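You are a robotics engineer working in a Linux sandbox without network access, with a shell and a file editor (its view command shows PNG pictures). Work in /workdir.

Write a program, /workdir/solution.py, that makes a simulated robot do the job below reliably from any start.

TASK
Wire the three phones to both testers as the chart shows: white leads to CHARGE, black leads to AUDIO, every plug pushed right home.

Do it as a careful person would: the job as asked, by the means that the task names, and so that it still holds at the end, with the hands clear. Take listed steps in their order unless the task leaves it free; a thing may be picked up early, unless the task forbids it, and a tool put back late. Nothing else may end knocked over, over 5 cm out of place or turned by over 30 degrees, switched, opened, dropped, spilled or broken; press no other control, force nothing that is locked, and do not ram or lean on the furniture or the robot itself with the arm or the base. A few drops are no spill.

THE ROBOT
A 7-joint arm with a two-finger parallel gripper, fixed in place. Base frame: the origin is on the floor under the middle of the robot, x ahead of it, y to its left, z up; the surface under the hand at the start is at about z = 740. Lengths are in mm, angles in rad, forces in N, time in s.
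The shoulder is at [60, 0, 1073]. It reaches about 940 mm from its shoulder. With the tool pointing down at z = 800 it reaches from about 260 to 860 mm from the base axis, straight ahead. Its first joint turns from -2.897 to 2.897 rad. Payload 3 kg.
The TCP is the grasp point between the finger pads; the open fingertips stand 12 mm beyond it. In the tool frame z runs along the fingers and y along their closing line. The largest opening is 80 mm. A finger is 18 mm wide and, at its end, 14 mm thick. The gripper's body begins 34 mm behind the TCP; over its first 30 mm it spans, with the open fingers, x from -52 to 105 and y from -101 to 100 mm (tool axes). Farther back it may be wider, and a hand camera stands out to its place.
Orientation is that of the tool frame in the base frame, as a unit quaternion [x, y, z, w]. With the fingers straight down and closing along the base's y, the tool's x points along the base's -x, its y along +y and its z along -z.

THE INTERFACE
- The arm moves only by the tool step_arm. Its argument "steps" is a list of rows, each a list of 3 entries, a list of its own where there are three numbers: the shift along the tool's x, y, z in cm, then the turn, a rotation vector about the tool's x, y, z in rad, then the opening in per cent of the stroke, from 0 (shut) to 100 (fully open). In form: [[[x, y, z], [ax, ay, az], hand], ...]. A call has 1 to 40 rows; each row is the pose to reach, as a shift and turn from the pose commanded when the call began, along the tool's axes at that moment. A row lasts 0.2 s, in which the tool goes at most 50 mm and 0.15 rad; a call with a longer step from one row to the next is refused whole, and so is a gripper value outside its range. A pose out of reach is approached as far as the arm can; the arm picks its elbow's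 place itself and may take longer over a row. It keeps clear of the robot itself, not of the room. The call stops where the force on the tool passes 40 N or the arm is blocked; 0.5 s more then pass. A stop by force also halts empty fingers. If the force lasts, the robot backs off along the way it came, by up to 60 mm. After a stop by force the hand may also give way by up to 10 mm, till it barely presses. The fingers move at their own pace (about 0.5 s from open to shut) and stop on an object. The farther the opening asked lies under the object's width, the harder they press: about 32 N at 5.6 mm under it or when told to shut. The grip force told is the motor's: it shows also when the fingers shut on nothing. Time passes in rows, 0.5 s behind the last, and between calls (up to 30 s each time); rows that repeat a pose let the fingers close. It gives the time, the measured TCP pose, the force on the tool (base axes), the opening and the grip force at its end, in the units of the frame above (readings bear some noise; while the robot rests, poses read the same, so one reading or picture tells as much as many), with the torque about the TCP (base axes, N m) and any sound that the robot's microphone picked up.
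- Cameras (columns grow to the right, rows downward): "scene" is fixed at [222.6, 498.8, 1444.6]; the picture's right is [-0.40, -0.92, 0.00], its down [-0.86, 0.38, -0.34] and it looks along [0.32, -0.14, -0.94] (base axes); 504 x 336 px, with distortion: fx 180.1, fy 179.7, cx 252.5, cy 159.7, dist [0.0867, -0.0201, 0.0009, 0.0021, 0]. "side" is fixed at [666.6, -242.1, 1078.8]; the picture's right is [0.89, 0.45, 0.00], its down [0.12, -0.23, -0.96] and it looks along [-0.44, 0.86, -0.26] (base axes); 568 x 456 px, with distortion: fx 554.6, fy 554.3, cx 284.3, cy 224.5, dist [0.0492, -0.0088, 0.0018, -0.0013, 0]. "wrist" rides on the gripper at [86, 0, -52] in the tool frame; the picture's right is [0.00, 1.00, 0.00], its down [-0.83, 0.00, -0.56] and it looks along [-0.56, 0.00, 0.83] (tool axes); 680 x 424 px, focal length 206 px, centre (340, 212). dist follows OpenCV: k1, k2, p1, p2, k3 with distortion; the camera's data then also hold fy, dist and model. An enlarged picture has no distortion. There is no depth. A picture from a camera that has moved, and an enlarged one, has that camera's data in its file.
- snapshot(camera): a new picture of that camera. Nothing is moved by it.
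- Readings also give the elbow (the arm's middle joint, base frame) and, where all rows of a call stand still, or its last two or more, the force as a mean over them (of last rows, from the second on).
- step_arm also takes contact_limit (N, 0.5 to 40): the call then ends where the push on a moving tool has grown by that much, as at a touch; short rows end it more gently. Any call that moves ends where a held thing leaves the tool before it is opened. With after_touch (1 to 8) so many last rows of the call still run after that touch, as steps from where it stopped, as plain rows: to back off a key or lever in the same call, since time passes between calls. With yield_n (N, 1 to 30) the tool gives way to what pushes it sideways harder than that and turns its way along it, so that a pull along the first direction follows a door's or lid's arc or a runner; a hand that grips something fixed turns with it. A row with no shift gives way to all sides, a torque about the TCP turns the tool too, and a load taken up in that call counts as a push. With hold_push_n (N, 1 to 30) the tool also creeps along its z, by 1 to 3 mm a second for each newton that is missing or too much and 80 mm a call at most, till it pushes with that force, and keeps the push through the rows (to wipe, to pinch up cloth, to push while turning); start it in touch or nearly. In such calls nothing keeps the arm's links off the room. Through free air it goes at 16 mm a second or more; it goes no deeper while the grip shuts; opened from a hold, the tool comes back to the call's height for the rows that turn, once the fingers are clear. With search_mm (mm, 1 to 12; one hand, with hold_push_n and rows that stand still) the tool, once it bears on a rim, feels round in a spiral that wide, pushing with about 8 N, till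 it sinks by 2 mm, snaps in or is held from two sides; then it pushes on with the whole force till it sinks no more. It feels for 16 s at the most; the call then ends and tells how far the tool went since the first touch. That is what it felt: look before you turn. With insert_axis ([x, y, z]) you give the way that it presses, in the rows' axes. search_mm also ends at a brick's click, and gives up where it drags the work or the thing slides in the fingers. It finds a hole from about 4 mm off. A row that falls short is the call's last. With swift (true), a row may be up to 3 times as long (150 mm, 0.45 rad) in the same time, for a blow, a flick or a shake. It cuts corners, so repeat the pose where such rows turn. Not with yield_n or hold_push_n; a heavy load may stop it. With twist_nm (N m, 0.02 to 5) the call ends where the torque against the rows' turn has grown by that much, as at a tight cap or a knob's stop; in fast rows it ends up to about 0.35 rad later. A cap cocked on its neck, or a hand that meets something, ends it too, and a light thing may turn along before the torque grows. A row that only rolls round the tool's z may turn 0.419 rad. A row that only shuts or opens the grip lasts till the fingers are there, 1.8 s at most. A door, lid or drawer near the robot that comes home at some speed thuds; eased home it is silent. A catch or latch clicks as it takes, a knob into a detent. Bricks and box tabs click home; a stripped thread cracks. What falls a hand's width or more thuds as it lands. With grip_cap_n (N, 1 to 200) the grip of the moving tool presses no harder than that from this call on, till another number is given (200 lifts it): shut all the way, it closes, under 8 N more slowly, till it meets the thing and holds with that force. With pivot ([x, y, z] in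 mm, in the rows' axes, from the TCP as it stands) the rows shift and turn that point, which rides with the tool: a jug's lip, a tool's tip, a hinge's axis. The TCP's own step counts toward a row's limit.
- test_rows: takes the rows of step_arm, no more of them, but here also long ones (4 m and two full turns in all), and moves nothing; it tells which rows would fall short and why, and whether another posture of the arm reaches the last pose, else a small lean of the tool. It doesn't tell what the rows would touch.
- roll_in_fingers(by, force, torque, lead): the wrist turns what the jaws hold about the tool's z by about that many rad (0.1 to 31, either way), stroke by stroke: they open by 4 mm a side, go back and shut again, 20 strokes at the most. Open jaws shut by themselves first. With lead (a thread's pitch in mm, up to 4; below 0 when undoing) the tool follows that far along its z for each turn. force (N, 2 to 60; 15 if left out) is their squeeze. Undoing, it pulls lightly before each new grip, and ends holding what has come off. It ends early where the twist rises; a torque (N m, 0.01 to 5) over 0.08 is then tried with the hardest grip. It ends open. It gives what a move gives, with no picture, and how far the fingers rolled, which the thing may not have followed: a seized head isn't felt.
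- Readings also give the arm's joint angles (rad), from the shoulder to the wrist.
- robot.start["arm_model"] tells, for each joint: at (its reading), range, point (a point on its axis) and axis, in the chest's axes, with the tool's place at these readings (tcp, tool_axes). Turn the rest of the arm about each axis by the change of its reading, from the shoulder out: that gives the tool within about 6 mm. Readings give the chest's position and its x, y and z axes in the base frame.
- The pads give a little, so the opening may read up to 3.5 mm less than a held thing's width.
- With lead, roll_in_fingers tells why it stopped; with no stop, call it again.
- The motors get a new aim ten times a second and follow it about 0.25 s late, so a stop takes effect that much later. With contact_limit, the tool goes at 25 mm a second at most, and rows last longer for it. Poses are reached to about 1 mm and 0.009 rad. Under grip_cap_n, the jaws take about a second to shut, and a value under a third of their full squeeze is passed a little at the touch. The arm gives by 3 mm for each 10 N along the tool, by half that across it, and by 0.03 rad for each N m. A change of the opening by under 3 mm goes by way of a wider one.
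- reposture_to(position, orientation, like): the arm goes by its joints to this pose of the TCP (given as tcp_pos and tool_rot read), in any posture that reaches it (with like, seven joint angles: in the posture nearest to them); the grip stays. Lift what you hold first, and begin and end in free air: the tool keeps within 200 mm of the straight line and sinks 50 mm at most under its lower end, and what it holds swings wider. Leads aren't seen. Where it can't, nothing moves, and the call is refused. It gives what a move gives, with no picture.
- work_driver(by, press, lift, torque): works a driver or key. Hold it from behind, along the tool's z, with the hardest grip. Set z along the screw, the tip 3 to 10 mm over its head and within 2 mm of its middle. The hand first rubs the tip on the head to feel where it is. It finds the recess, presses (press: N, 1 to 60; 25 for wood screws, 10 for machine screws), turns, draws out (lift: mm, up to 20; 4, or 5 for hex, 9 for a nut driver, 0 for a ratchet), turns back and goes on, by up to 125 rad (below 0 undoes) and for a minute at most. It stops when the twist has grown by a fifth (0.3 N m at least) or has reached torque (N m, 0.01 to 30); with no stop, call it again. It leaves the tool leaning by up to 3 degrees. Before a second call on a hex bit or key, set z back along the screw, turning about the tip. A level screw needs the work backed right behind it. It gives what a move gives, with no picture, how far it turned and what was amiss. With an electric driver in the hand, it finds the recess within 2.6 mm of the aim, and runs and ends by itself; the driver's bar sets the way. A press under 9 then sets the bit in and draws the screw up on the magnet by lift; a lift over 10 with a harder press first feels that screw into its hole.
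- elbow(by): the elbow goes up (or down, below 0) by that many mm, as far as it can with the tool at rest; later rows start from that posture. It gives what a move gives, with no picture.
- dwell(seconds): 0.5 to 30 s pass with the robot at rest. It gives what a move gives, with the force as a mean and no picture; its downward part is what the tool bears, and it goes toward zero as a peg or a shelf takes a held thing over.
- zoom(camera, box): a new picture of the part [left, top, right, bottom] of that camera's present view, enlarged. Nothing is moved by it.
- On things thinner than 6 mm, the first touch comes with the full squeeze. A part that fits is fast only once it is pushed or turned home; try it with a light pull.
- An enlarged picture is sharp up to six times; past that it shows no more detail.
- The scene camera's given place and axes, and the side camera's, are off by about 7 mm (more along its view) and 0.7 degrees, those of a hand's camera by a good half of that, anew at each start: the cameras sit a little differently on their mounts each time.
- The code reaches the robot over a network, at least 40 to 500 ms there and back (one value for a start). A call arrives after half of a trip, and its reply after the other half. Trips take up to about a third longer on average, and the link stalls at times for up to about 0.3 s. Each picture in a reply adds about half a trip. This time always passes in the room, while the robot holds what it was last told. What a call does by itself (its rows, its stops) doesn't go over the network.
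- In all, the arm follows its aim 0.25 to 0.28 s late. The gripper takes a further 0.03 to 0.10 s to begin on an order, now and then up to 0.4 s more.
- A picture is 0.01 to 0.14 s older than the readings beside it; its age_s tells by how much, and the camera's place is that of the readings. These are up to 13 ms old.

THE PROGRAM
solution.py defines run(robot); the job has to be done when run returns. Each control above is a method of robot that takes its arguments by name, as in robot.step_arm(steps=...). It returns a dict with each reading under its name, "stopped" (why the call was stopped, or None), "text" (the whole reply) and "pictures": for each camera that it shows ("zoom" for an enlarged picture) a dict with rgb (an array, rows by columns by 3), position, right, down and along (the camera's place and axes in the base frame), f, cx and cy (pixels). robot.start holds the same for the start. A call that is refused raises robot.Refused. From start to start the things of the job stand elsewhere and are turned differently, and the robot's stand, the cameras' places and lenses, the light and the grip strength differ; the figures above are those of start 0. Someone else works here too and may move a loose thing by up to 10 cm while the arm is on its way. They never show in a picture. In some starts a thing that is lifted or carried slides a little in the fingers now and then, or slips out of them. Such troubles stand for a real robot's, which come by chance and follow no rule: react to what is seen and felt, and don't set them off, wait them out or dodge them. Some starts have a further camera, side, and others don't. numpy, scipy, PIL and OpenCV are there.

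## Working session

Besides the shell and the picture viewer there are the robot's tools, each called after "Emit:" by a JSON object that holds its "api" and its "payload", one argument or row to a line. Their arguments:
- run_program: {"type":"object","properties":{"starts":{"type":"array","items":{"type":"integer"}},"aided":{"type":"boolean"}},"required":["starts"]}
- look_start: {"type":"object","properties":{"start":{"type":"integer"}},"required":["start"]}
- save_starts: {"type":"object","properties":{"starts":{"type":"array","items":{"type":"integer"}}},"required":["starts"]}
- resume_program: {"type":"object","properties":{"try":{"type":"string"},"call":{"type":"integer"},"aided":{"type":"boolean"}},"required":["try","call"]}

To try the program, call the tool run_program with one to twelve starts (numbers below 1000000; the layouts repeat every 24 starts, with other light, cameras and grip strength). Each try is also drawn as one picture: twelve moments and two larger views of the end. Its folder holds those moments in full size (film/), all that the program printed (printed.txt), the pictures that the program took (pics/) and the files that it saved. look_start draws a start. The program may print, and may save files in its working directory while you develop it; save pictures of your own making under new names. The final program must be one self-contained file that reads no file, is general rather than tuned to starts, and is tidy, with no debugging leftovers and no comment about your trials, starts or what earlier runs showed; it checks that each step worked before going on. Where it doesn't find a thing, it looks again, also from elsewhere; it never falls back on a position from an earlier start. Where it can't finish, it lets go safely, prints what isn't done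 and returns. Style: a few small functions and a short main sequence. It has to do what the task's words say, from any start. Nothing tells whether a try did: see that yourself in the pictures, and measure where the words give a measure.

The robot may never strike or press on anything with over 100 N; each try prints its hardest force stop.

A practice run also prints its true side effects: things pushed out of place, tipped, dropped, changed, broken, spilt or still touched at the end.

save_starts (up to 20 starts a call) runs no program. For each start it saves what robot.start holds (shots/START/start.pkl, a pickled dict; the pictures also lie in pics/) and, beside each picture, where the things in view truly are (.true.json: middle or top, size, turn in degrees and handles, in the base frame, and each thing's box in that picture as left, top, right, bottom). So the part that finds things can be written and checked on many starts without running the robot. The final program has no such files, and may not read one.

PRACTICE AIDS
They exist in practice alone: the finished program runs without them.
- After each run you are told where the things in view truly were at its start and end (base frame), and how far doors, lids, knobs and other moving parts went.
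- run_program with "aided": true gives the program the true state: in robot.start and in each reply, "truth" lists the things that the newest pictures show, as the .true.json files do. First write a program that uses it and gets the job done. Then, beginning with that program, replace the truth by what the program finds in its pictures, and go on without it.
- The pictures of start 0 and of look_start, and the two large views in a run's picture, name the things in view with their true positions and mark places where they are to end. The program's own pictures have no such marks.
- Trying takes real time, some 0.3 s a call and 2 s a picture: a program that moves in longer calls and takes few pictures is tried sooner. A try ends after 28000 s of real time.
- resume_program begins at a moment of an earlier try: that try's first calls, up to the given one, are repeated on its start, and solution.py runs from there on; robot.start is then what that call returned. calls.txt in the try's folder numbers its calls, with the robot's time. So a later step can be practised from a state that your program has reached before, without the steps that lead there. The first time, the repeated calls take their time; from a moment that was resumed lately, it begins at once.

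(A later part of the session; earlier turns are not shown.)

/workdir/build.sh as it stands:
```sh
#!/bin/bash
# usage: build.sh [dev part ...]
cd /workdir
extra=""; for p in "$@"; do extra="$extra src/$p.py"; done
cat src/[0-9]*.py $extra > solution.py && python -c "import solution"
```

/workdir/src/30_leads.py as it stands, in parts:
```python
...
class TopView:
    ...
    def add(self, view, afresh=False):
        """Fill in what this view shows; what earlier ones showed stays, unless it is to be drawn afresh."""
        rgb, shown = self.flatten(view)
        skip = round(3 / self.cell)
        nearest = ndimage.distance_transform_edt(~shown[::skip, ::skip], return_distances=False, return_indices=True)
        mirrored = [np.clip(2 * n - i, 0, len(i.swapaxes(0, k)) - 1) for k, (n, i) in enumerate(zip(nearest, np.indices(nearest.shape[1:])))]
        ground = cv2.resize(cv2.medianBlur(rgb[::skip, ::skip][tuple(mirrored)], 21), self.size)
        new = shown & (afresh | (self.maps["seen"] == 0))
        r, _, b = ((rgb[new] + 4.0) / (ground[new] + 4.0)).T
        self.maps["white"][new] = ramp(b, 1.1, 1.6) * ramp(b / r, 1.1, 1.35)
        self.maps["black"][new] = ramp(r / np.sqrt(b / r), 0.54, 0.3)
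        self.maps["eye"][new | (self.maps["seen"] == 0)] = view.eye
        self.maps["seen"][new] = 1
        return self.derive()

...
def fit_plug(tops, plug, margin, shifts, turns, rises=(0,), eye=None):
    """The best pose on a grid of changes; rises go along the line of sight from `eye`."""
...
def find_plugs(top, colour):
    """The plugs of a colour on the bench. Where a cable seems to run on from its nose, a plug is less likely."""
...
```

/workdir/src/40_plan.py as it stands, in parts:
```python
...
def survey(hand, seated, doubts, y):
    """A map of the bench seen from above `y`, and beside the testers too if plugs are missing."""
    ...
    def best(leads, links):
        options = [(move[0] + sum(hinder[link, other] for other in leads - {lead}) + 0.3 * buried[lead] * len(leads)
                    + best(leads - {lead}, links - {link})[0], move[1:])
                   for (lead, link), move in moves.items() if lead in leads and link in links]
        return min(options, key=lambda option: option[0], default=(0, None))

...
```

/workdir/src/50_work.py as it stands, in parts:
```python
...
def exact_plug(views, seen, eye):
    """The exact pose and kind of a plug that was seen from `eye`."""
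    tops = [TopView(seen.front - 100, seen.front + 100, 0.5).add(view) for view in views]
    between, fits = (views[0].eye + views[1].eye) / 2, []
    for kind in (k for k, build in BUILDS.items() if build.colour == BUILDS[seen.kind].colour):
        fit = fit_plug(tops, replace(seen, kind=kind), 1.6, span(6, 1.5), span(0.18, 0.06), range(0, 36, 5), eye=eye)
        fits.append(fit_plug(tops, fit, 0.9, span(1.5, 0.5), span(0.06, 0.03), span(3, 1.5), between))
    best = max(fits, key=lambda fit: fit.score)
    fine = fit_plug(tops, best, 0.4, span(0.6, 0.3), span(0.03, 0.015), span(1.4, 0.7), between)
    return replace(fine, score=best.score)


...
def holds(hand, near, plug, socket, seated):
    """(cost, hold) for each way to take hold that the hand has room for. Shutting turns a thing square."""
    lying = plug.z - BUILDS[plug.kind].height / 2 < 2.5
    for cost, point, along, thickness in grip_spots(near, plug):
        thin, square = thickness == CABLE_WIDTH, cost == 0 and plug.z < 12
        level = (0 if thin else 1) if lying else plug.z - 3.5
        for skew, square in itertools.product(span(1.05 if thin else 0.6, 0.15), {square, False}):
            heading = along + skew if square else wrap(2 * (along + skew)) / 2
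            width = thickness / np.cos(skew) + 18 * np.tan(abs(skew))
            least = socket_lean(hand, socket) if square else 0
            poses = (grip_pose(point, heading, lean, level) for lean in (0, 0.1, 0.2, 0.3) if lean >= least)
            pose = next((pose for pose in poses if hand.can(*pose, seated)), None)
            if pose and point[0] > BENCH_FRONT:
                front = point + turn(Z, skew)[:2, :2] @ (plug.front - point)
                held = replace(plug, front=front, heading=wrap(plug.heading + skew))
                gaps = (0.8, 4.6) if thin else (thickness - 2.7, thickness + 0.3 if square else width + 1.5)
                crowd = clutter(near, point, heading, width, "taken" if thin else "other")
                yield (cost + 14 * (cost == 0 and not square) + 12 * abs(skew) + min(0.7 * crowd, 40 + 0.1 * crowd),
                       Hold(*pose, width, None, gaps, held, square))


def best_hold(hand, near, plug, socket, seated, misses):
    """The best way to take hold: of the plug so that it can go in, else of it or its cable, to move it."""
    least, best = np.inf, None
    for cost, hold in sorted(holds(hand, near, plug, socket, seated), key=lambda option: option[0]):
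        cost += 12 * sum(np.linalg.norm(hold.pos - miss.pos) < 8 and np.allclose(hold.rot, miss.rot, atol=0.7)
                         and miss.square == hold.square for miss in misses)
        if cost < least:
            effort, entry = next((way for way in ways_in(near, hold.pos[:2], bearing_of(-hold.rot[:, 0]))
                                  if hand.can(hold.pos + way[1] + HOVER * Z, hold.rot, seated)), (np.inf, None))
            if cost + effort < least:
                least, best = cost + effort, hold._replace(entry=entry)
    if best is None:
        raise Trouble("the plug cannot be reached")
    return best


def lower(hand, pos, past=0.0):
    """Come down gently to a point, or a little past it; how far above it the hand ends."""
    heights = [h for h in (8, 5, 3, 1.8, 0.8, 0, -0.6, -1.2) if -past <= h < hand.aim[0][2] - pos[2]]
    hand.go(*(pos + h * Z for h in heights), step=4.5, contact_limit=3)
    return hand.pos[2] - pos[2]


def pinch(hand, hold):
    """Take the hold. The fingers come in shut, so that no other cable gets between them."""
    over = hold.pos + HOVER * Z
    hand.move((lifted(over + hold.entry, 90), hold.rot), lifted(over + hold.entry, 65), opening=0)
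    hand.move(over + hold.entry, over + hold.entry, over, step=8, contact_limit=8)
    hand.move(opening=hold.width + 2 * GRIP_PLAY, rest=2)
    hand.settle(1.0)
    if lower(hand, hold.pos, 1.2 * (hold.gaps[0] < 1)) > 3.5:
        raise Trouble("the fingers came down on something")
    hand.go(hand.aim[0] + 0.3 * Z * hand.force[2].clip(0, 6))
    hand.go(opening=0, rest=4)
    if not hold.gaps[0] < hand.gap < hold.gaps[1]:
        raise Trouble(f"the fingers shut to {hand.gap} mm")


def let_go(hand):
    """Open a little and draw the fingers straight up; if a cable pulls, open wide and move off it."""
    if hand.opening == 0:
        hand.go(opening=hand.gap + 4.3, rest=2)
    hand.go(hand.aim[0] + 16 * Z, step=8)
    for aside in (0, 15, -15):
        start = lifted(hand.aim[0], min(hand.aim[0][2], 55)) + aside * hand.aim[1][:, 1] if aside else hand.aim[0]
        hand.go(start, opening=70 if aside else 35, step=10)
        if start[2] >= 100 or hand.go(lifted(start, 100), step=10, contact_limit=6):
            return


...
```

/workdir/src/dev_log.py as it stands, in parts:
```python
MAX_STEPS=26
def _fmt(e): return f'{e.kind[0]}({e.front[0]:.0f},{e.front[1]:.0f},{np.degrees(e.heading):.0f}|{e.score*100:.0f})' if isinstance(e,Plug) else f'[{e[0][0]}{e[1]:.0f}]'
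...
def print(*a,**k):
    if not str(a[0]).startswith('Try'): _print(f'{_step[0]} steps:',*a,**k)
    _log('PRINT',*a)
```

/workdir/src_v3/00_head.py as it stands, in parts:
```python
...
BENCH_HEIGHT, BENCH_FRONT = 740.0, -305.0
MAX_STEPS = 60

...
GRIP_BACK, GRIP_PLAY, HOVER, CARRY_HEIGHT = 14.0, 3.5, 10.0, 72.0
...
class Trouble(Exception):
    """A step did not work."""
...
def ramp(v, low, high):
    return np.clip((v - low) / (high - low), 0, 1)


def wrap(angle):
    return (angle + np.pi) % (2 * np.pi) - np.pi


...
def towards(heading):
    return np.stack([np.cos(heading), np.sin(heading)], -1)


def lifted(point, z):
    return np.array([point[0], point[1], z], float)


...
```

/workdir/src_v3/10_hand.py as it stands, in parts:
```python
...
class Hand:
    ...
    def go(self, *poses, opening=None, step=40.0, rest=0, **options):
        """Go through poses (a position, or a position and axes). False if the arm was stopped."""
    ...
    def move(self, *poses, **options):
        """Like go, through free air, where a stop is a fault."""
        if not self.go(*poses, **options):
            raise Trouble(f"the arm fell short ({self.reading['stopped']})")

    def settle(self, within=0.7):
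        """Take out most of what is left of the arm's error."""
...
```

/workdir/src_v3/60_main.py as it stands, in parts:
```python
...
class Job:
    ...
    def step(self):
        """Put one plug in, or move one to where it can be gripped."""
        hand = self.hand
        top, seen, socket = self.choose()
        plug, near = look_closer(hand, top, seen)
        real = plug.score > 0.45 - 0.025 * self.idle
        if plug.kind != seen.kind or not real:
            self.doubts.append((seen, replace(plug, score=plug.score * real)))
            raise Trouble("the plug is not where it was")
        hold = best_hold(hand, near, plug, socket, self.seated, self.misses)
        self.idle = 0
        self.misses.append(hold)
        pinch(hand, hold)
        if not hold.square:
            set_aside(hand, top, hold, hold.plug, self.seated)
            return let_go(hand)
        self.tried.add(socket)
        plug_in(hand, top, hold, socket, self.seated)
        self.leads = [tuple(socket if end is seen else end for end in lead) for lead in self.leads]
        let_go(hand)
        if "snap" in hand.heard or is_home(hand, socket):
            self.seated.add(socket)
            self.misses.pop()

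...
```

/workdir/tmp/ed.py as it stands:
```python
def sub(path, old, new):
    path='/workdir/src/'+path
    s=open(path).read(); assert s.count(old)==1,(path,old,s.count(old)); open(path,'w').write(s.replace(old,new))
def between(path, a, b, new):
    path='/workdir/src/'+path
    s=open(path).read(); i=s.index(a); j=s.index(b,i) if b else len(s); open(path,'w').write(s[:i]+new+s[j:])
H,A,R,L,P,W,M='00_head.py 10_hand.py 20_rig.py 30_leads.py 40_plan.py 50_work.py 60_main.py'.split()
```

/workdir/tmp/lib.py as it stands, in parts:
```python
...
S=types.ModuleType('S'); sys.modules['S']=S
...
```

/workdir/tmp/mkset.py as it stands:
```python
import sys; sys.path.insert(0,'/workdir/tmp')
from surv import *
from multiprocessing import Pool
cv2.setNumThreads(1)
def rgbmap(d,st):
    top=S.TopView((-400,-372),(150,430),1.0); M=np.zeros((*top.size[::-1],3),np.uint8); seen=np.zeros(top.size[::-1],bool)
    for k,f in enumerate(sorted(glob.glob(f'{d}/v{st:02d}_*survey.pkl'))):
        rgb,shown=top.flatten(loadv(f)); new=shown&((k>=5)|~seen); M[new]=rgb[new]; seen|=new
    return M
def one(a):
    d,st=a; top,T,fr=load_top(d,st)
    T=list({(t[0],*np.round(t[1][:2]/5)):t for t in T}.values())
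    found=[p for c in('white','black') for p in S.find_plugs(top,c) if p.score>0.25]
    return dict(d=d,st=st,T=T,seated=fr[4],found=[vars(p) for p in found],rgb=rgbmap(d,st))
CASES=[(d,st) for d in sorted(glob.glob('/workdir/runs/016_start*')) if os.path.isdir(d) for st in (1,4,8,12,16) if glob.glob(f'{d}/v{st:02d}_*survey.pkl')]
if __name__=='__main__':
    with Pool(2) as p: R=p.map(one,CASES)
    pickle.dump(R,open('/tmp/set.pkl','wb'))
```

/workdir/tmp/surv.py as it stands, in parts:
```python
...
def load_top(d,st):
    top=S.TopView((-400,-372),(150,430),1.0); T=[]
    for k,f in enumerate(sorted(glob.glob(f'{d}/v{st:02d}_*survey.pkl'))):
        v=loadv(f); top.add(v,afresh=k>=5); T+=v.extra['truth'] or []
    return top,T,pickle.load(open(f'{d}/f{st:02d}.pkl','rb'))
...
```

```bash
cd /workdir/tmp && cat t11.py; cat t2.py; cat t7.py; nproc
```

```text
from cases import *
from multiprocessing import Pool
cv2.setNumThreads(1)
ramp=S.ramp
R=[r for r in pickle.load(open('/tmp/hover.pkl','rb')) if r['seen']['kind']=='jack']
V={'old':lambda r,b:ramp(r/np.sqrt(b/r),0.54,0.3),
   'gate':lambda r,b:ramp(r/np.sqrt(b/r),0.54,0.3)*ramp(b/r,1.05,1.3),
   'wide':lambda r,b:ramp(r/np.sqrt(b/r),0.6,0.36)*ramp(b/r,1.1,1.4)}
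def one(a):
    r,name=R[a[0]],a[1]; seen=S.Plug(**r['seen']); tops=[]
    for (rgb,g,sh),eye in zip(r['data'],r['eyes']):
        t=S.TopView(seen.front-100,seen.front+100,0.5); q=(rgb+4.0)/(g+4.0)
        t.maps['black']=np.float32(V[name](q[...,0],q[...,2])*sh); t.maps['eye'][:]=eye; tops.append(t)
    between=sum(r['eyes'])/2; sp=S.span
    fit=S.fit_plug(tops,seen,1.6,sp(6,1.5),sp(0.18,0.06),range(0,36,5),eye=np.array([-200,r['y'],305.]))
    best=S.fit_plug(tops,fit,0.9,sp(1.5,0.5),sp(0.06,0.03),sp(3,1.5),between)
    fine=S.fit_plug(tops,best,0.4,sp(0.6,0.3),sp(0.03,0.015),sp(1.4,0.7),between)
    each=[S.fit_plug([t],best,0.9,[0],[0]).score for t in tops]
    t=r['t']; ok=t and t[0]=='jack' and np.linalg.norm(t[1]-fine.front)<8 and abs(S.wrap(t[2]-fine.heading))<0.3
    e=np.r_[S.turn(S.Z,-t[2])[:2,:2]@(fine.front-t[1]),np.degrees(S.wrap(fine.heading-t[2])),fine.z-t[3]] if ok else None
    return r['name'],best.score,max(each),e,t is not None
if __name__=='__main__':
  for name in sys.argv[1:]:
    with Pool(2) as p: O=p.map(one,[(k,name) for k in range(len(R))])
    T=[o for o in O if o[3] is not None]; E=np.array([o[3] for o in T]); F=[o for o in O if o[3] is None]
    print(name,len(T),'err mean',E.mean(0),'sd',E.std(0),'score pct',np.percentile([o[1] for o in T],[0,2,5,10,25,50]),'max pct',np.percentile([o[2] for o in T],[0,2,5,10]))
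    print('  low true',' '.join(f'{o[0]}|{o[1]*100:.0f}/{o[2]*100:.0f}' for o in sorted(T,key=lambda o:o[1])[:9]))
    print('  unmatched<.75',' '.join(f'{o[0]}{"*"*o[4]}|{o[1]*100:.0f}/{o[2]*100:.0f}' for o in sorted(F,key=lambda o:o[1]) if o[1]<0.75 and name!='old'))
import sys; sys.path.insert(0,'/workdir/tmp')
from seat import *
from collections import defaultdict
E=defaultdict(list)
for f,socket,got,t in seat_cases(sys.argv[1]):
    v=loadv(f); g=S.gap_in_view(v,socket); slope=round((-30-v.eye[0])/(v.eye[2]-35)/0.15)*0.15
    if g is None or g>0.9 or (t and (t[0][0]<-0.5 or t[1]<30)): print(f[14:],socket,got,g and round(g,1),t,round(slope,2))
    else: E[socket[0],round(slope,2)].append(g)
for k in sorted(E): print(k,len(E[k]),np.round([np.mean(E[k]),np.std(E[k]),min(E[k]),max(E[k])],2))
from surv import *
from multiprocessing import Pool
cv2.setNumThreads(1)
links=[(('wide', 166.0), ('slim', 89.0)), (('wide', 230.0), ('slim', 3.0)), (('wide', 198.0), ('slim', -83.0)), (('jack', -198.0), ('jack', 62.0)), (('jack', -230.0), ('jack', -24.0)), (('jack', -166.0), ('jack', -110.0))]
def f2(e): return fmt(e) if isinstance(e,S.Plug) else f'[{e[0][0]}{e[1]:.0f}]'
def one(a):
    d,st=a; top,T,fr=load_top(d,st); seated=fr[4]; t=time.process_time()
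    plugs,short,more=S.loose_plugs(top,seated,[])
    leads=S.pair_up(top,plugs,links,seated,[])
    due=sum(not seated.issuperset(l) for l in links)
    used=[e for l in leads for e in l]
    low=[l for l in leads if any(isinstance(e,S.Plug) and e.score<0.6 for e in l)]
    left=[p for p in plugs if p not in used and p.score>0.55]
    if low or left or len(leads)<due or more: return f"{d.split('start')[1]}:{st} {time.process_time()-t:.0f}s {len(leads)}/{due} {'more' if more else ''} "+' '.join(f2(a)+'~'+f2(b) for a,b in low)+(' LEFT '+' '.join(map(f2,left)) if left else '')
from mkset import CASES
if __name__=='__main__':
    with Pool(2) as p: print('\n'.join(r for r in p.map(one,CASES) if r))
2
```

```bash
cd /workdir && rm -rf src_v4 && cp -r src src_v4 && cd tmp && python - <<'E'
from ed import *
sub(L,'''ramp(r / np.sqrt(b / r), 0.54, 0.3)''','''ramp(r / np.sqrt(b / r), 0.6, 0.36) * ramp(b / r, 1.1, 1.4)''')
sub(W,'''    return replace(fine, score=best.score)
''','''    clearest = max(fit_plug([top], best, 0.9, [0], [0]).score for top in tops)
    return replace(fine, score=(best.score + clearest) / 2)
''')
sub(M,'plug.score > 0.45 - 0.025 * self.idle','plug.score > 0.54 - 0.025 * self.idle')
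sub(W,'''    hand.move(opening=hold.width + 2 * GRIP_PLAY, rest=2)
    hand.settle(1.0)
    if lower(hand, hold.pos, 1.2 * (hold.gaps[0] < 1)) > 3.5:
        raise Trouble("the fingers came down on something")
''','''    for wider in (0, 9, 18):
        hand.move(over)
        hand.move(opening=hold.width + 2 * GRIP_PLAY + wider, rest=2)
        hand.settle(1.0)
        if lower(hand, hold.pos, 1.2 * (hold.gaps[0] < 1)) < 3.5:
            break
    else:
        raise Trouble("the fingers came down on something")
''')
sub(W,'thickness + 0.3 if square','thickness + 1 if square')
sub(W,'np.linalg.norm(hold.pos - miss.pos) < 8','np.linalg.norm(hold.pos - miss.pos) < 18')
sub(H,'MAX_STEPS = 60','MAX_STEPS = 80')
sub(W,'''    """Open a little and draw the fingers straight up; if a cable pulls, open wide and move off it."""''','''    """Open a little and draw the fingers up and back; if a cable pulls, open wide and move off it."""''')
sub(W,'hand.go(hand.aim[0] + 16 * Z, step=8)','hand.go(hand.aim[0] + 16 * Z - 5 * X, step=8)')
sub(W,'''        start = lifted(hand.aim[0], min(hand.aim[0][2], 55)) + aside * hand.aim[1][:, 1] if aside else hand.aim[0]
        hand.go(start, opening=70 if aside else 35, step=10)
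        if start[2] >= 100 or hand.go(lifted(start, 100), step=10, contact_limit=6):
            return
''','''        hand.go(opening=70 if aside else 35)
        if aside:
            slack = lifted(hand.aim[0], min(hand.aim[0][2], 55))
            hand.go(slack + aside * hand.aim[1][:, 1] - 5 * X, step=10, contact_limit=10)
        if hand.aim[0][2] >= 100 or hand.go(lifted(hand.aim[0], 100), step=10, contact_limit=6):
            return
''')
E
cd /workdir && ./build.sh dev_common dev_log && sed -n 1,60p tmp/cases.py && cat tmp/seat.py tmp/surv.py
```

```text
import sys; sys.path.insert(0,'/workdir/tmp')
from lib import *
from near import case, rig
OFF={'wide':11.5,'slim':11,'black':8}
def truth_near(T,p):
    if not T: return None
    n,c,hd,tilt=min(T,key=lambda t:np.linalg.norm(t[1][:2]-p))
    if np.linalg.norm(c[:2]-p)>25: return None
    return ({'black':'jack'}.get(n,n),c[:2]+OFF[n]*S.towards(hd),hd,c[2],tilt)
def all_cases(pat='016_start*'):
    out=[]
    for d in sorted(glob.glob('/workdir/runs/'+pat)):
        for f in sorted(glob.glob(d+'/f*.pkl')):
            if not os.path.basename(f)[1:3].isdigit(): continue
            st=int(os.path.basename(f)[1:3]); c=case(d,st)
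            if not c or len(c[1])!=2: continue
            plug,views,blk=c
            T=(views[0].extra['truth'] or [])+(views[1].extra['truth'] or [])
            out.append((f'{d.split("/")[-1]}:{st}',plug,views,truth_near(T,plug.behind(10))))
    return out
if __name__=='__main__':
    C=all_cases(); print(len(C),sum(c[3] is not None for c in C))
    ims=[]
    for name,plug,views,t in C:
        if t and t[0]=='wide' and len(ims)<48 and int(name.split(':')[1])%2==0:
            for v in views:
                a,l=np.r_[S.towards(t[2]),0],np.r_[S.towards(t[2]+np.pi/2),0]
                im=v.sample(S.sheet(np.r_[t[1],t[3]],-l,-a,np.arange(-17,17,0.25),np.arange(-15,40,0.25)))
                for u in (0,24): cv2.line(im,(0,60+u*4),(12,60+u*4),(255,0,0),1)
                for w in (-8,8): cv2.line(im,(68+w*4,200),(68+w*4,219),(255,0,0),1)
                cv2.putText(im,name[9:],(2,10),0,0.35,(255,0,255),1); ims.append(im)
    tile(ims,12,'/workdir/tmp/o.png')
import sys; sys.path.insert(0,'/workdir/tmp')
from cases import *
import re
def seat_cases(pat):
    out=[]
    for d in sorted(glob.glob('/workdir/runs/'+pat)):
        files=sorted(glob.glob(d+'/v*_seat.pkl'),key=lambda f:int(f.split('_')[-2]))
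        logs=re.findall(r'\*\* seat \[(\w)(\S+)\] (\S+)(.*)',open(d+'/log.txt').read())
        if len(files)!=len(logs): print('mismatch',d,len(files),len(logs)); continue
        for f,l in zip(files,logs):
            m=re.search(r'front \[(.*?)\] z(\S+)',l[3])
            out.append((f,({'w':'wide','s':'slim','j':'jack'}[l[0]],float(l[1])),l[2],m and (np.array(m[1].split(),float),float(m[2]))))
    return out
if __name__=='__main__':
    ims=[]
    C=seat_cases('016_start*'); print(len(C), np.unique([round((-30-loadv(c[0]).eye[0])/170,1) for c in C],return_counts=True))
    for f,socket,got,t in [c for c in C if c[2]=='None'][::3][:10]:
        v=loadv(f); top=S.TopView((-100,socket[1]-50),(0,socket[1]+50),0.25,35).add(v)
        ims+= [rig(top.flatten(v)[0]),rig(np.uint8(255*np.dstack([top.maps['white'],top.maps['black'],1-top.maps['seen']])))]
    tile(ims,8,'/workdir/tmp/o.png',0.5)
import sys; sys.path.insert(0,'/workdir/tmp')
from cases import *
def fmt(e): return f'{e.kind[0]}({e.front[0]:.0f},{e.front[1]:.0f},{np.degrees(e.heading):.0f}|{e.score*100:.0f})'
def load_top(d,st):
    top=S.TopView((-400,-372),(150,430),1.0); T=[]
    for k,f in enumerate(sorted(glob.glob(f'{d}/v{st:02d}_*survey.pkl'))):
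        v=loadv(f); top.add(v,afresh=k>=5); T+=v.extra['truth'] or []
    return top,T,pickle.load(open(f'{d}/f{st:02d}.pkl','rb'))
if __name__=='__main__':
  for d in sorted(glob.glob('/workdir/runs/'+sys.argv[1])):
    for st in range(1,40,int(sys.argv[2])):
        if not glob.glob(f'{d}/v{st:02d}_*survey.pkl'): continue
        top,T,fr=load_top(d,st); seated=fr[4]
        found=[p for c in('white','black') for p in S.find_plugs(top,c) if p.score>0.3]
        out=[]
        for kind in S.BUILDS:
            due=sum(s[0]==kind and s not in seated for s in S.SOCKETS); L=[p for p in found if p.kind==kind]
            low=[p for p in L[:due] if p.score<0.7]
            if low or len(L)!=due: out.append(f'{kind} due {due}: '+' '.join(map(fmt,low))+(' MISSING' if len(L)<due else '')+(' extra '+' '.join(map(fmt,L[due:])) if L[due:] else ''))
        if out: print(d.split('start')[1],st,'; '.join(out))
```

```bash
cd /workdir/tmp && python - <<'E'
from ed import *
sub(W,'''        hand.move(over)
        hand.move(opening=hold.width + 2 * GRIP_PLAY + wider, rest=2)
''','''        hand.move(over, opening=hold.width + 2 * GRIP_PLAY + wider, rest=2)
''')
E
cd /workdir && ./build.sh dev_common dev_log && cd tmp && head -20 lib.py && python t2.py '01[678]_start*' 2>&1 | tail -50
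```

```text
import sys,pickle,glob,os,numpy as np,cv2,time
from PIL import Image
sys.path.insert(0,'/workdir')
import types
S=types.ModuleType('S'); sys.modules['S']=S
for f in sorted(glob.glob('/workdir/src/[0-9]*.py')): exec(compile(open(f).read(),f,'exec'),S.__dict__)
np.set_printoptions(precision=2, suppress=True, linewidth=170)
def load(name):
    d=pickle.load(open(name+'.pkl','rb')); v=S.View.__new__(S.View)
    v.rgb=np.array(Image.open(name+'.png').convert('RGB')); v.picture=d['picture']; v.f=d['picture']['f']; v.centre=np.array([d['picture']['cx'],d['picture']['cy']]); v.eye=d['eye']; v.axes=d['axes']; v.extra=d
    return v
def gathered():
    out={}
    for d in sorted(glob.glob('/workdir/runs/01[123]_start*')):
        if os.path.exists(d+'/s_r4.pkl'): out[int(d.split('start')[1])]=d
    return dict(sorted(out.items()))
def up(im): return np.ascontiguousarray(im[::-1,::-1])
def tile(ims,cols,out,sc=1):
    ims=[cv2.resize(i,None,fx=sc,fy=sc,interpolation=cv2.INTER_AREA if sc<1 else cv2.INTER_CUBIC) for i in ims]
    h=max(i.shape[0] for i in ims); w=max(i.shape[1] for i in ims); rows=(len(ims)+cols-1)//cols
016_start1/v04_0121_seat.pkl ('wide', 166.0) 2.0 2.4 (array([ -1.3, 166. ]), 34.9) 0.3
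016_start12/v17_0436_seat.pkl ('wide', 230.0) None None None 0.45
016_start12/v17_0438_seat.pkl ('wide', 166.0) 1.5 1.7 (array([ -1.1, 166. ]), 34.6) 0.45
016_start3/v15_0415_seat.pkl ('wide', 198.0) 4.2 4.7 (array([ -4.8, 196.8]), 37.1) 0.45
016_start4/v19_0480_seat.pkl ('wide', 230.0) 0.9 1.3 (array([ -0.7, 230.8]), 34.9) 0.3
016_start5/v02_0066_seat.pkl ('wide', 166.0) 0.6 0.9 (array([  0.8, 165.8]), 34.4) 0.45
016_start5/v05_0136_seat.pkl ('wide', 166.0) 0.6 0.9 (array([  0.8, 165.8]), 34.4) 0.45
016_start5/v06_0172_seat.pkl ('wide', 166.0) 0.7 1.0 (array([  0.8, 165.8]), 34.4) 0.45
016_start5/v13_0374_seat.pkl ('wide', 166.0) 0.7 1.0 (array([  0.8, 165.8]), 34.4) 0.45
016_start5/v15_0416_seat.pkl ('wide', 166.0) 0.7 0.9 (array([  0.8, 165.8]), 34.4) 0.45
016_start5/v19_0500_seat.pkl ('wide', 166.0) 0.6 0.9 (array([  0.8, 165.8]), 34.4) 0.45
016_start5/v21_0552_seat.pkl ('wide', 166.0) 0.6 1.0 (array([  0.8, 165.8]), 34.4) 0.45
016_start6/v22_0473_seat.pkl ('wide', 230.0) None None None 0.45
016_start6/v22_0481_seat.pkl ('jack', 62.0) None None None 0.3
016_start6/v22_0485_seat.pkl ('jack', -198.0) None None None 0.3
016_start7/v03_0104_seat.pkl ('wide', 198.0) -0.4 0.1 (array([ -0.6, 197.9]), 34.7) 0.0
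016_start7/v05_0164_seat.pkl ('wide', 166.0) -0.1 0.3 (array([ -0.7, 165.4]), 34.7) 0.0
016_start9/v14_0329_seat.pkl ('jack', 62.0) None None None 0.0
016_start9/v14_0337_seat.pkl ('jack', -198.0) None None None 0.0
016_start9/v15_0387_seat.pkl ('wide', 166.0) -2.0 None (array([  1.1, 166.3]), 34.8) 0.3
017_start1/v13_0433_seat.pkl ('slim', -83.0) 1.0 1.0 (array([  0.2, -83.4]), 35.0) 0.0
017_start5/v13_0436_seat.pkl ('wide', 198.0) 1.1 1.1 (array([  0.2, 198.1]), 35.0) 0.3
017_start5/v13_0447_seat.pkl ('wide', 198.0) 1.1 1.1 (array([  0.9, 198. ]), 35.0) 0.3
017_start5/v13_0449_seat.pkl ('wide', 166.0) 1.2 1.2 (array([  0.9, 165.9]), 35.0) 0.3
017_start5/v13_0462_seat.pkl ('wide', 166.0) 1.1 1.1 (array([  0.9, 165.9]), 35.0) 0.3
017_start8/v14_0464_seat.pkl ('slim', -83.0) 0.5 0.5 (array([ -0.6, -82.4]), 35.0) 0.0
018_start26/v13_0428_seat.pkl ('wide', 230.0) 1.7 1.7 (array([ -1.2, 229.2]), 35.0) 0.0
018_start28/v15_0451_seat.pkl ('wide', 230.0) 0.8 0.8 (array([ -0.7, 229.8]), 35.0) 0.15
018_start28/v15_0455_seat.pkl ('wide', 166.0) 0.9 0.9 (array([ -0. , 165.7]), 35.0) 0.0
018_start28/v21_0593_seat.pkl ('wide', 230.0) 0.8 0.8 (array([ -0.7, 229.8]), 35.0) 0.15
018_start30/v16_0504_seat.pkl ('wide', 166.0) 0.9 0.9 (array([ -0.3, 166. ]), 35.0) 0.15
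018_start33/v16_0505_seat.pkl ('slim', 3.0) 0.9 0.9 (array([-0.7,  3.4]), 35.0) 0.0
018_start33/v16_0511_seat.pkl ('jack', -24.0) 1.0 0.9 (array([ -0.9, -24.7]), 35.0) 0.0
018_start40/v12_0366_seat.pkl ('wide', 230.0) None None None 0.15
018_start40/v12_0368_seat.pkl ('wide', 230.0) None None None 0.15
018_start40/v12_0370_seat.pkl ('wide', 230.0) None None None 0.15
018_start42/v17_0549_seat.pkl ('wide', 230.0) 0.9 0.9 (array([ -0.6, 230.7]), 35.0) 0.0
018_start42/v17_0559_seat.pkl ('slim', -83.0) 0.9 0.9 (array([ -0.4, -83. ]), 36.0) 0.0
('jack', 0.0) 191 [-0.19  0.31 -1.5   0.6 ]
('jack', 0.15) 33 [-0.4   0.23 -0.9   0.1 ]
('jack', 0.3) 85 [-0.28  0.36 -1.1   0.5 ]
('slim', 0.0) 80 [-0.05  0.29 -0.8   0.6 ]
('slim', 0.15) 20 [ 0.01  0.3  -0.4   0.6 ]
('slim', 0.3) 42 [-0.09  0.26 -0.6   0.8 ]
('wide', 0.0) 27 [ 0.23  0.29 -0.2   0.8 ]
('wide', 0.15) 20 [ 0.23  0.29 -0.3   0.8 ]
('wide', 0.3) 39 [ 0.22  0.29 -0.7   0.8 ]
('wide', 0.45) 19 [ 0.36  0.25 -0.1   0.8 ]
```

```bash
cd /workdir/tmp && time python t7.py
```

```text
1:8 3s 2/4   LEFT w(-109,44,13|74) s(-106,-61,-9|97) j(-45,-16,-28|92) j(-76,-95,-32|91)
1:12 2s 3/4  
1:16 2s 2/4   LEFT j(-179,-326,-95|61) j(-169,-309,-101|60)
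11:4 4s 5/6   LEFT j(-105,-98,19|80)
12:4 4s 5/5  w(-115,141,17|60)~s(-104,104,11|98)
12:8 3s 1/3   LEFT w(-83,123,-19|58) j(-51,-266,13|66)
12:12 4s 2/3   LEFT j(-51,-266,13|76)
12:16 3s 0/2   LEFT w(14,331,45|76) s(-61,182,-11|56) j(-52,-266,13|66)
2:4 5s 4/5  j(-12,-296,34|75)~j(-39,-262,37|54) LEFT j(-65,-36,26|80)
2:8 4s 2/3  j(-12,-295,34|80)~j(-39,-262,37|58) LEFT j(-100,-174,2|71)
3:8 5s 2/4   LEFT j(-28,-178,5|88) j(-56,-174,19|59)
3:12 5s 2/4  w(-60,160,0|71)~s(-61,116,-6|60) LEFT j(-30,-179,2|81) j(-57,-174,22|57)
3:16 3s 2/4   LEFT j(-46,-183,-2|88)
4:4 4s 5/6   LEFT j(-68,-94,9|79)
4:12 2s 3/4   LEFT j(-33,-15,-2|89)
5:4 5s 5/6   LEFT s(-110,297,82|99)
5:8 4s 2/4   LEFT w(-56,141,11|84) s(-106,300,84|100) j(-83,-171,-11|62)
5:12 3s 1/3   LEFT w(-54,139,11|82) s(-106,300,84|100)
5:16 2s 0/4 more  LEFT s(-106,300,84|99) s(-46,137,4|77) j(43,-271,-11|88)
6:1 4s 6/6  j(-112,-225,11|68)~j(-122,-183,11|56)
6:4 3s 4/5   LEFT j(-134,-205,-62|83)
6:8 2s 3/5   LEFT j(-49,-33,5|85)
6:12 4s 2/4   LEFT w(-47,228,-34|88) j(-103,-172,146|58)
6:16 3s 2/4   LEFT j(-49,-164,6|93) j(-103,-172,146|55)
7:1 5s 6/6  j(45,-328,15|77)~j(26,-290,15|52)
7:4 6s 3/5   LEFT s(-87,129,-23|99)
7:8 3s 3/3  j(-30,-144,36|85)~j(-47,-165,28|56) j(45,-328,15|78)~j(26,-290,15|51)
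7:12 2s 1/2  j(46,-327,15|80)~j(25,-290,15|50) LEFT j(-53,-189,-6|72)
7:16 2s 0/1   LEFT j(-59,-232,49|79)
8:1 5s 6/6  j(12,-325,-17|79)~j(19,-284,-19|53)
8:4 3s 5/5  j(11,-326,-19|77)~j(20,-285,-19|55)
8:8 2s 3/3  j(12,-325,-17|81)~j(19,-284,-19|51)
8:12 2s 3/3  j(11,-325,-17|79)~j(22,-284,-17|54)
9:4 4s 4/5   LEFT j(-144,-157,-10|57)
9:16 6s 2/5  w(9,318,-4|47)~s(6,277,2|51) LEFT s(-126,95,168|83) j(-101,-246,-140|62) j(-132,115,80|59)
real	2m15.309s
user	3m56.139s
sys	0m1.783s
```

```bash
cd /workdir/tmp && sed -i "s#glob.glob('/workdir/src/\[0-9\]\*.py')#glob.glob('/workdir/'+os.environ.get('SRC','src')+'/[0-9]*.py')#" lib.py && cat > t12.py <<'E'
from surv import *
from multiprocessing import Pool
cv2.setNumThreads(1)
def one(a):
    d,st=a; top,T,fr=load_top(d,st)
    found=S.find_plugs(top,'black'); tr=[]
    for n,c,hd,tilt in T:
        if n=='black' and not (c[2]>30 and c[0]>-15) and all(np.linalg.norm(c-t[0])>3 for t in tr): tr.append((c,hd))
    out=[];used=[]
    for c,hd in tr:
        f=c[:2]+8*S.towards(hd); m=[p for p in found if np.linalg.norm(p.front-f)<12 and abs(S.wrap(p.heading-hd))<0.4]
        used+=m; out.append((f"{d.split('start')[1]}:{st}({f[0]:.0f},{f[1]:.0f})",max([p.score for p in m],default=0),True))
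    out+=[(f"{d.split('start')[1]}:{st}({p.front[0]:.0f},{p.front[1]:.0f})",p.score,False) for p in found if p not in used]
    return out
C=[(d,st) for d in sorted(glob.glob('/workdir/runs/018_start*')) for st in range(1,27,2) if glob.glob(f'{d}/v{st:02d}_*survey.pkl')]
with Pool(2) as p: O=sum(p.map(one,C),[])
T=[o for o in O if o[2]]; F=[o for o in O if not o[2]]
print(len(T),np.percentile([o[1] for o in T],[2,5,10,25,50]),len(F),[sum(o[1]>t for o in F) for t in(.33,.45,.58,.7)])
print('low',' '.join(f'{o[0]}|{o[1]*100:.0f}' for o in sorted(T,key=lambda o:o[1])[:22]))
print('false',' '.join(f'{o[0]}|{o[1]*100:.0f}' for o in sorted(F,key=lambda o:-o[1])[:22]))
E
SRC=src_v4 python t12.py; python t12.py
```

```text
205 [0.   0.   0.42 0.77 0.89] 342 [np.int64(209), np.int64(132), np.int64(101), np.int64(93)]
low 27:7(-71,-143)|0 27:9(-71,-143)|0 27:11(-71,-143)|0 27:13(-71,-143)|0 28:11(-15,-18)|0 28:15(-15,-18)|0 28:17(-15,-18)|0 28:21(-16,-18)|0 28:23(-16,-18)|0 28:25(-15,-18)|0 31:11(-51,-156)|0 31:11(-52,-182)|0 31:13(-52,-182)|0 31:17(-27,-216)|0 39:9(-76,-28)|0 39:11(-76,-28)|0 39:11(-80,-48)|35 39:9(-80,-49)|36 28:13(-15,-18)|39 30:9(-68,7)|42 31:7(-45,-165)|42 31:5(-45,-165)|43
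false 38:3(57,-331)|98 38:5(58,-331)|97 38:7(57,-331)|97 38:9(58,-332)|97 38:1(58,-332)|96 31:5(34,-284)|95 31:3(33,-285)|94 38:1(82,-296)|93 31:7(33,-285)|93 31:9(34,-284)|93 38:9(82,-296)|92 38:17(-51,-288)|92 38:7(83,-298)|92 38:5(82,-296)|92 31:11(33,-285)|92 38:3(83,-298)|92 33:1(-146,-155)|91 33:1(-153,-206)|91 33:5(-153,-206)|91 38:15(-51,-290)|91 33:5(-145,-155)|91 33:3(-153,-206)|91
205 [0.39 0.49 0.53 0.69 0.82] 142 [np.int64(120), np.int64(102), np.int64(90), np.int64(83)]
low 27:11(-71,-143)|0 28:15(-15,-18)|0 28:21(-16,-18)|0 31:17(-27,-216)|0 39:9(-80,-49)|38 28:23(-16,-18)|42 28:11(-15,-18)|44 39:9(-76,-28)|47 28:13(-15,-18)|48 31:19(-24,-247)|48 42:9(-80,-128)|48 28:25(-15,-18)|50 39:3(-100,-25)|50 39:5(-100,-25)|50 28:17(-15,-18)|51 31:7(-45,-165)|51 39:1(-100,-25)|51 42:9(-84,-85)|52 30:5(-51,-165)|52 31:13(-52,-182)|53 30:1(-51,-165)|53 27:7(-71,-143)|53
false 38:5(58,-332)|99 38:1(57,-332)|98 38:9(58,-332)|98 38:7(57,-332)|98 38:5(81,-296)|98 38:9(81,-297)|97 38:3(81,-297)|97 38:1(82,-296)|97 38:3(57,-332)|97 38:7(81,-296)|96 31:9(48,-325)|94 31:11(48,-325)|93 31:7(48,-325)|93 31:3(47,-325)|92 31:5(34,-285)|92 31:11(34,-285)|92 31:5(47,-325)|91 33:1(-146,-156)|91 31:9(34,-285)|91 31:3(34,-285)|90 31:7(34,-285)|90 33:9(-146,-157)|89
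```

```bash
cd /workdir && sed -i 's/^MAX_STEPS=26/MAX_STEPS=32/' src/dev_common.py && ./build.sh dev_common dev_log && python tmp/smoke.py 1 2 2>&1 | tail -5
```

```text
these sockets are still empty: [('wide', 230.0), ('wide', 198.0), ('wide', 166.0), ('slim', 89.0), ('slim', 3.0), ('slim', -83.0), ('jack', 62.0), ('jack', -24.0), ('jack', -110.0), ('jack', -166.0), ('jack', -198.0), ('jack', -230.0)]
```

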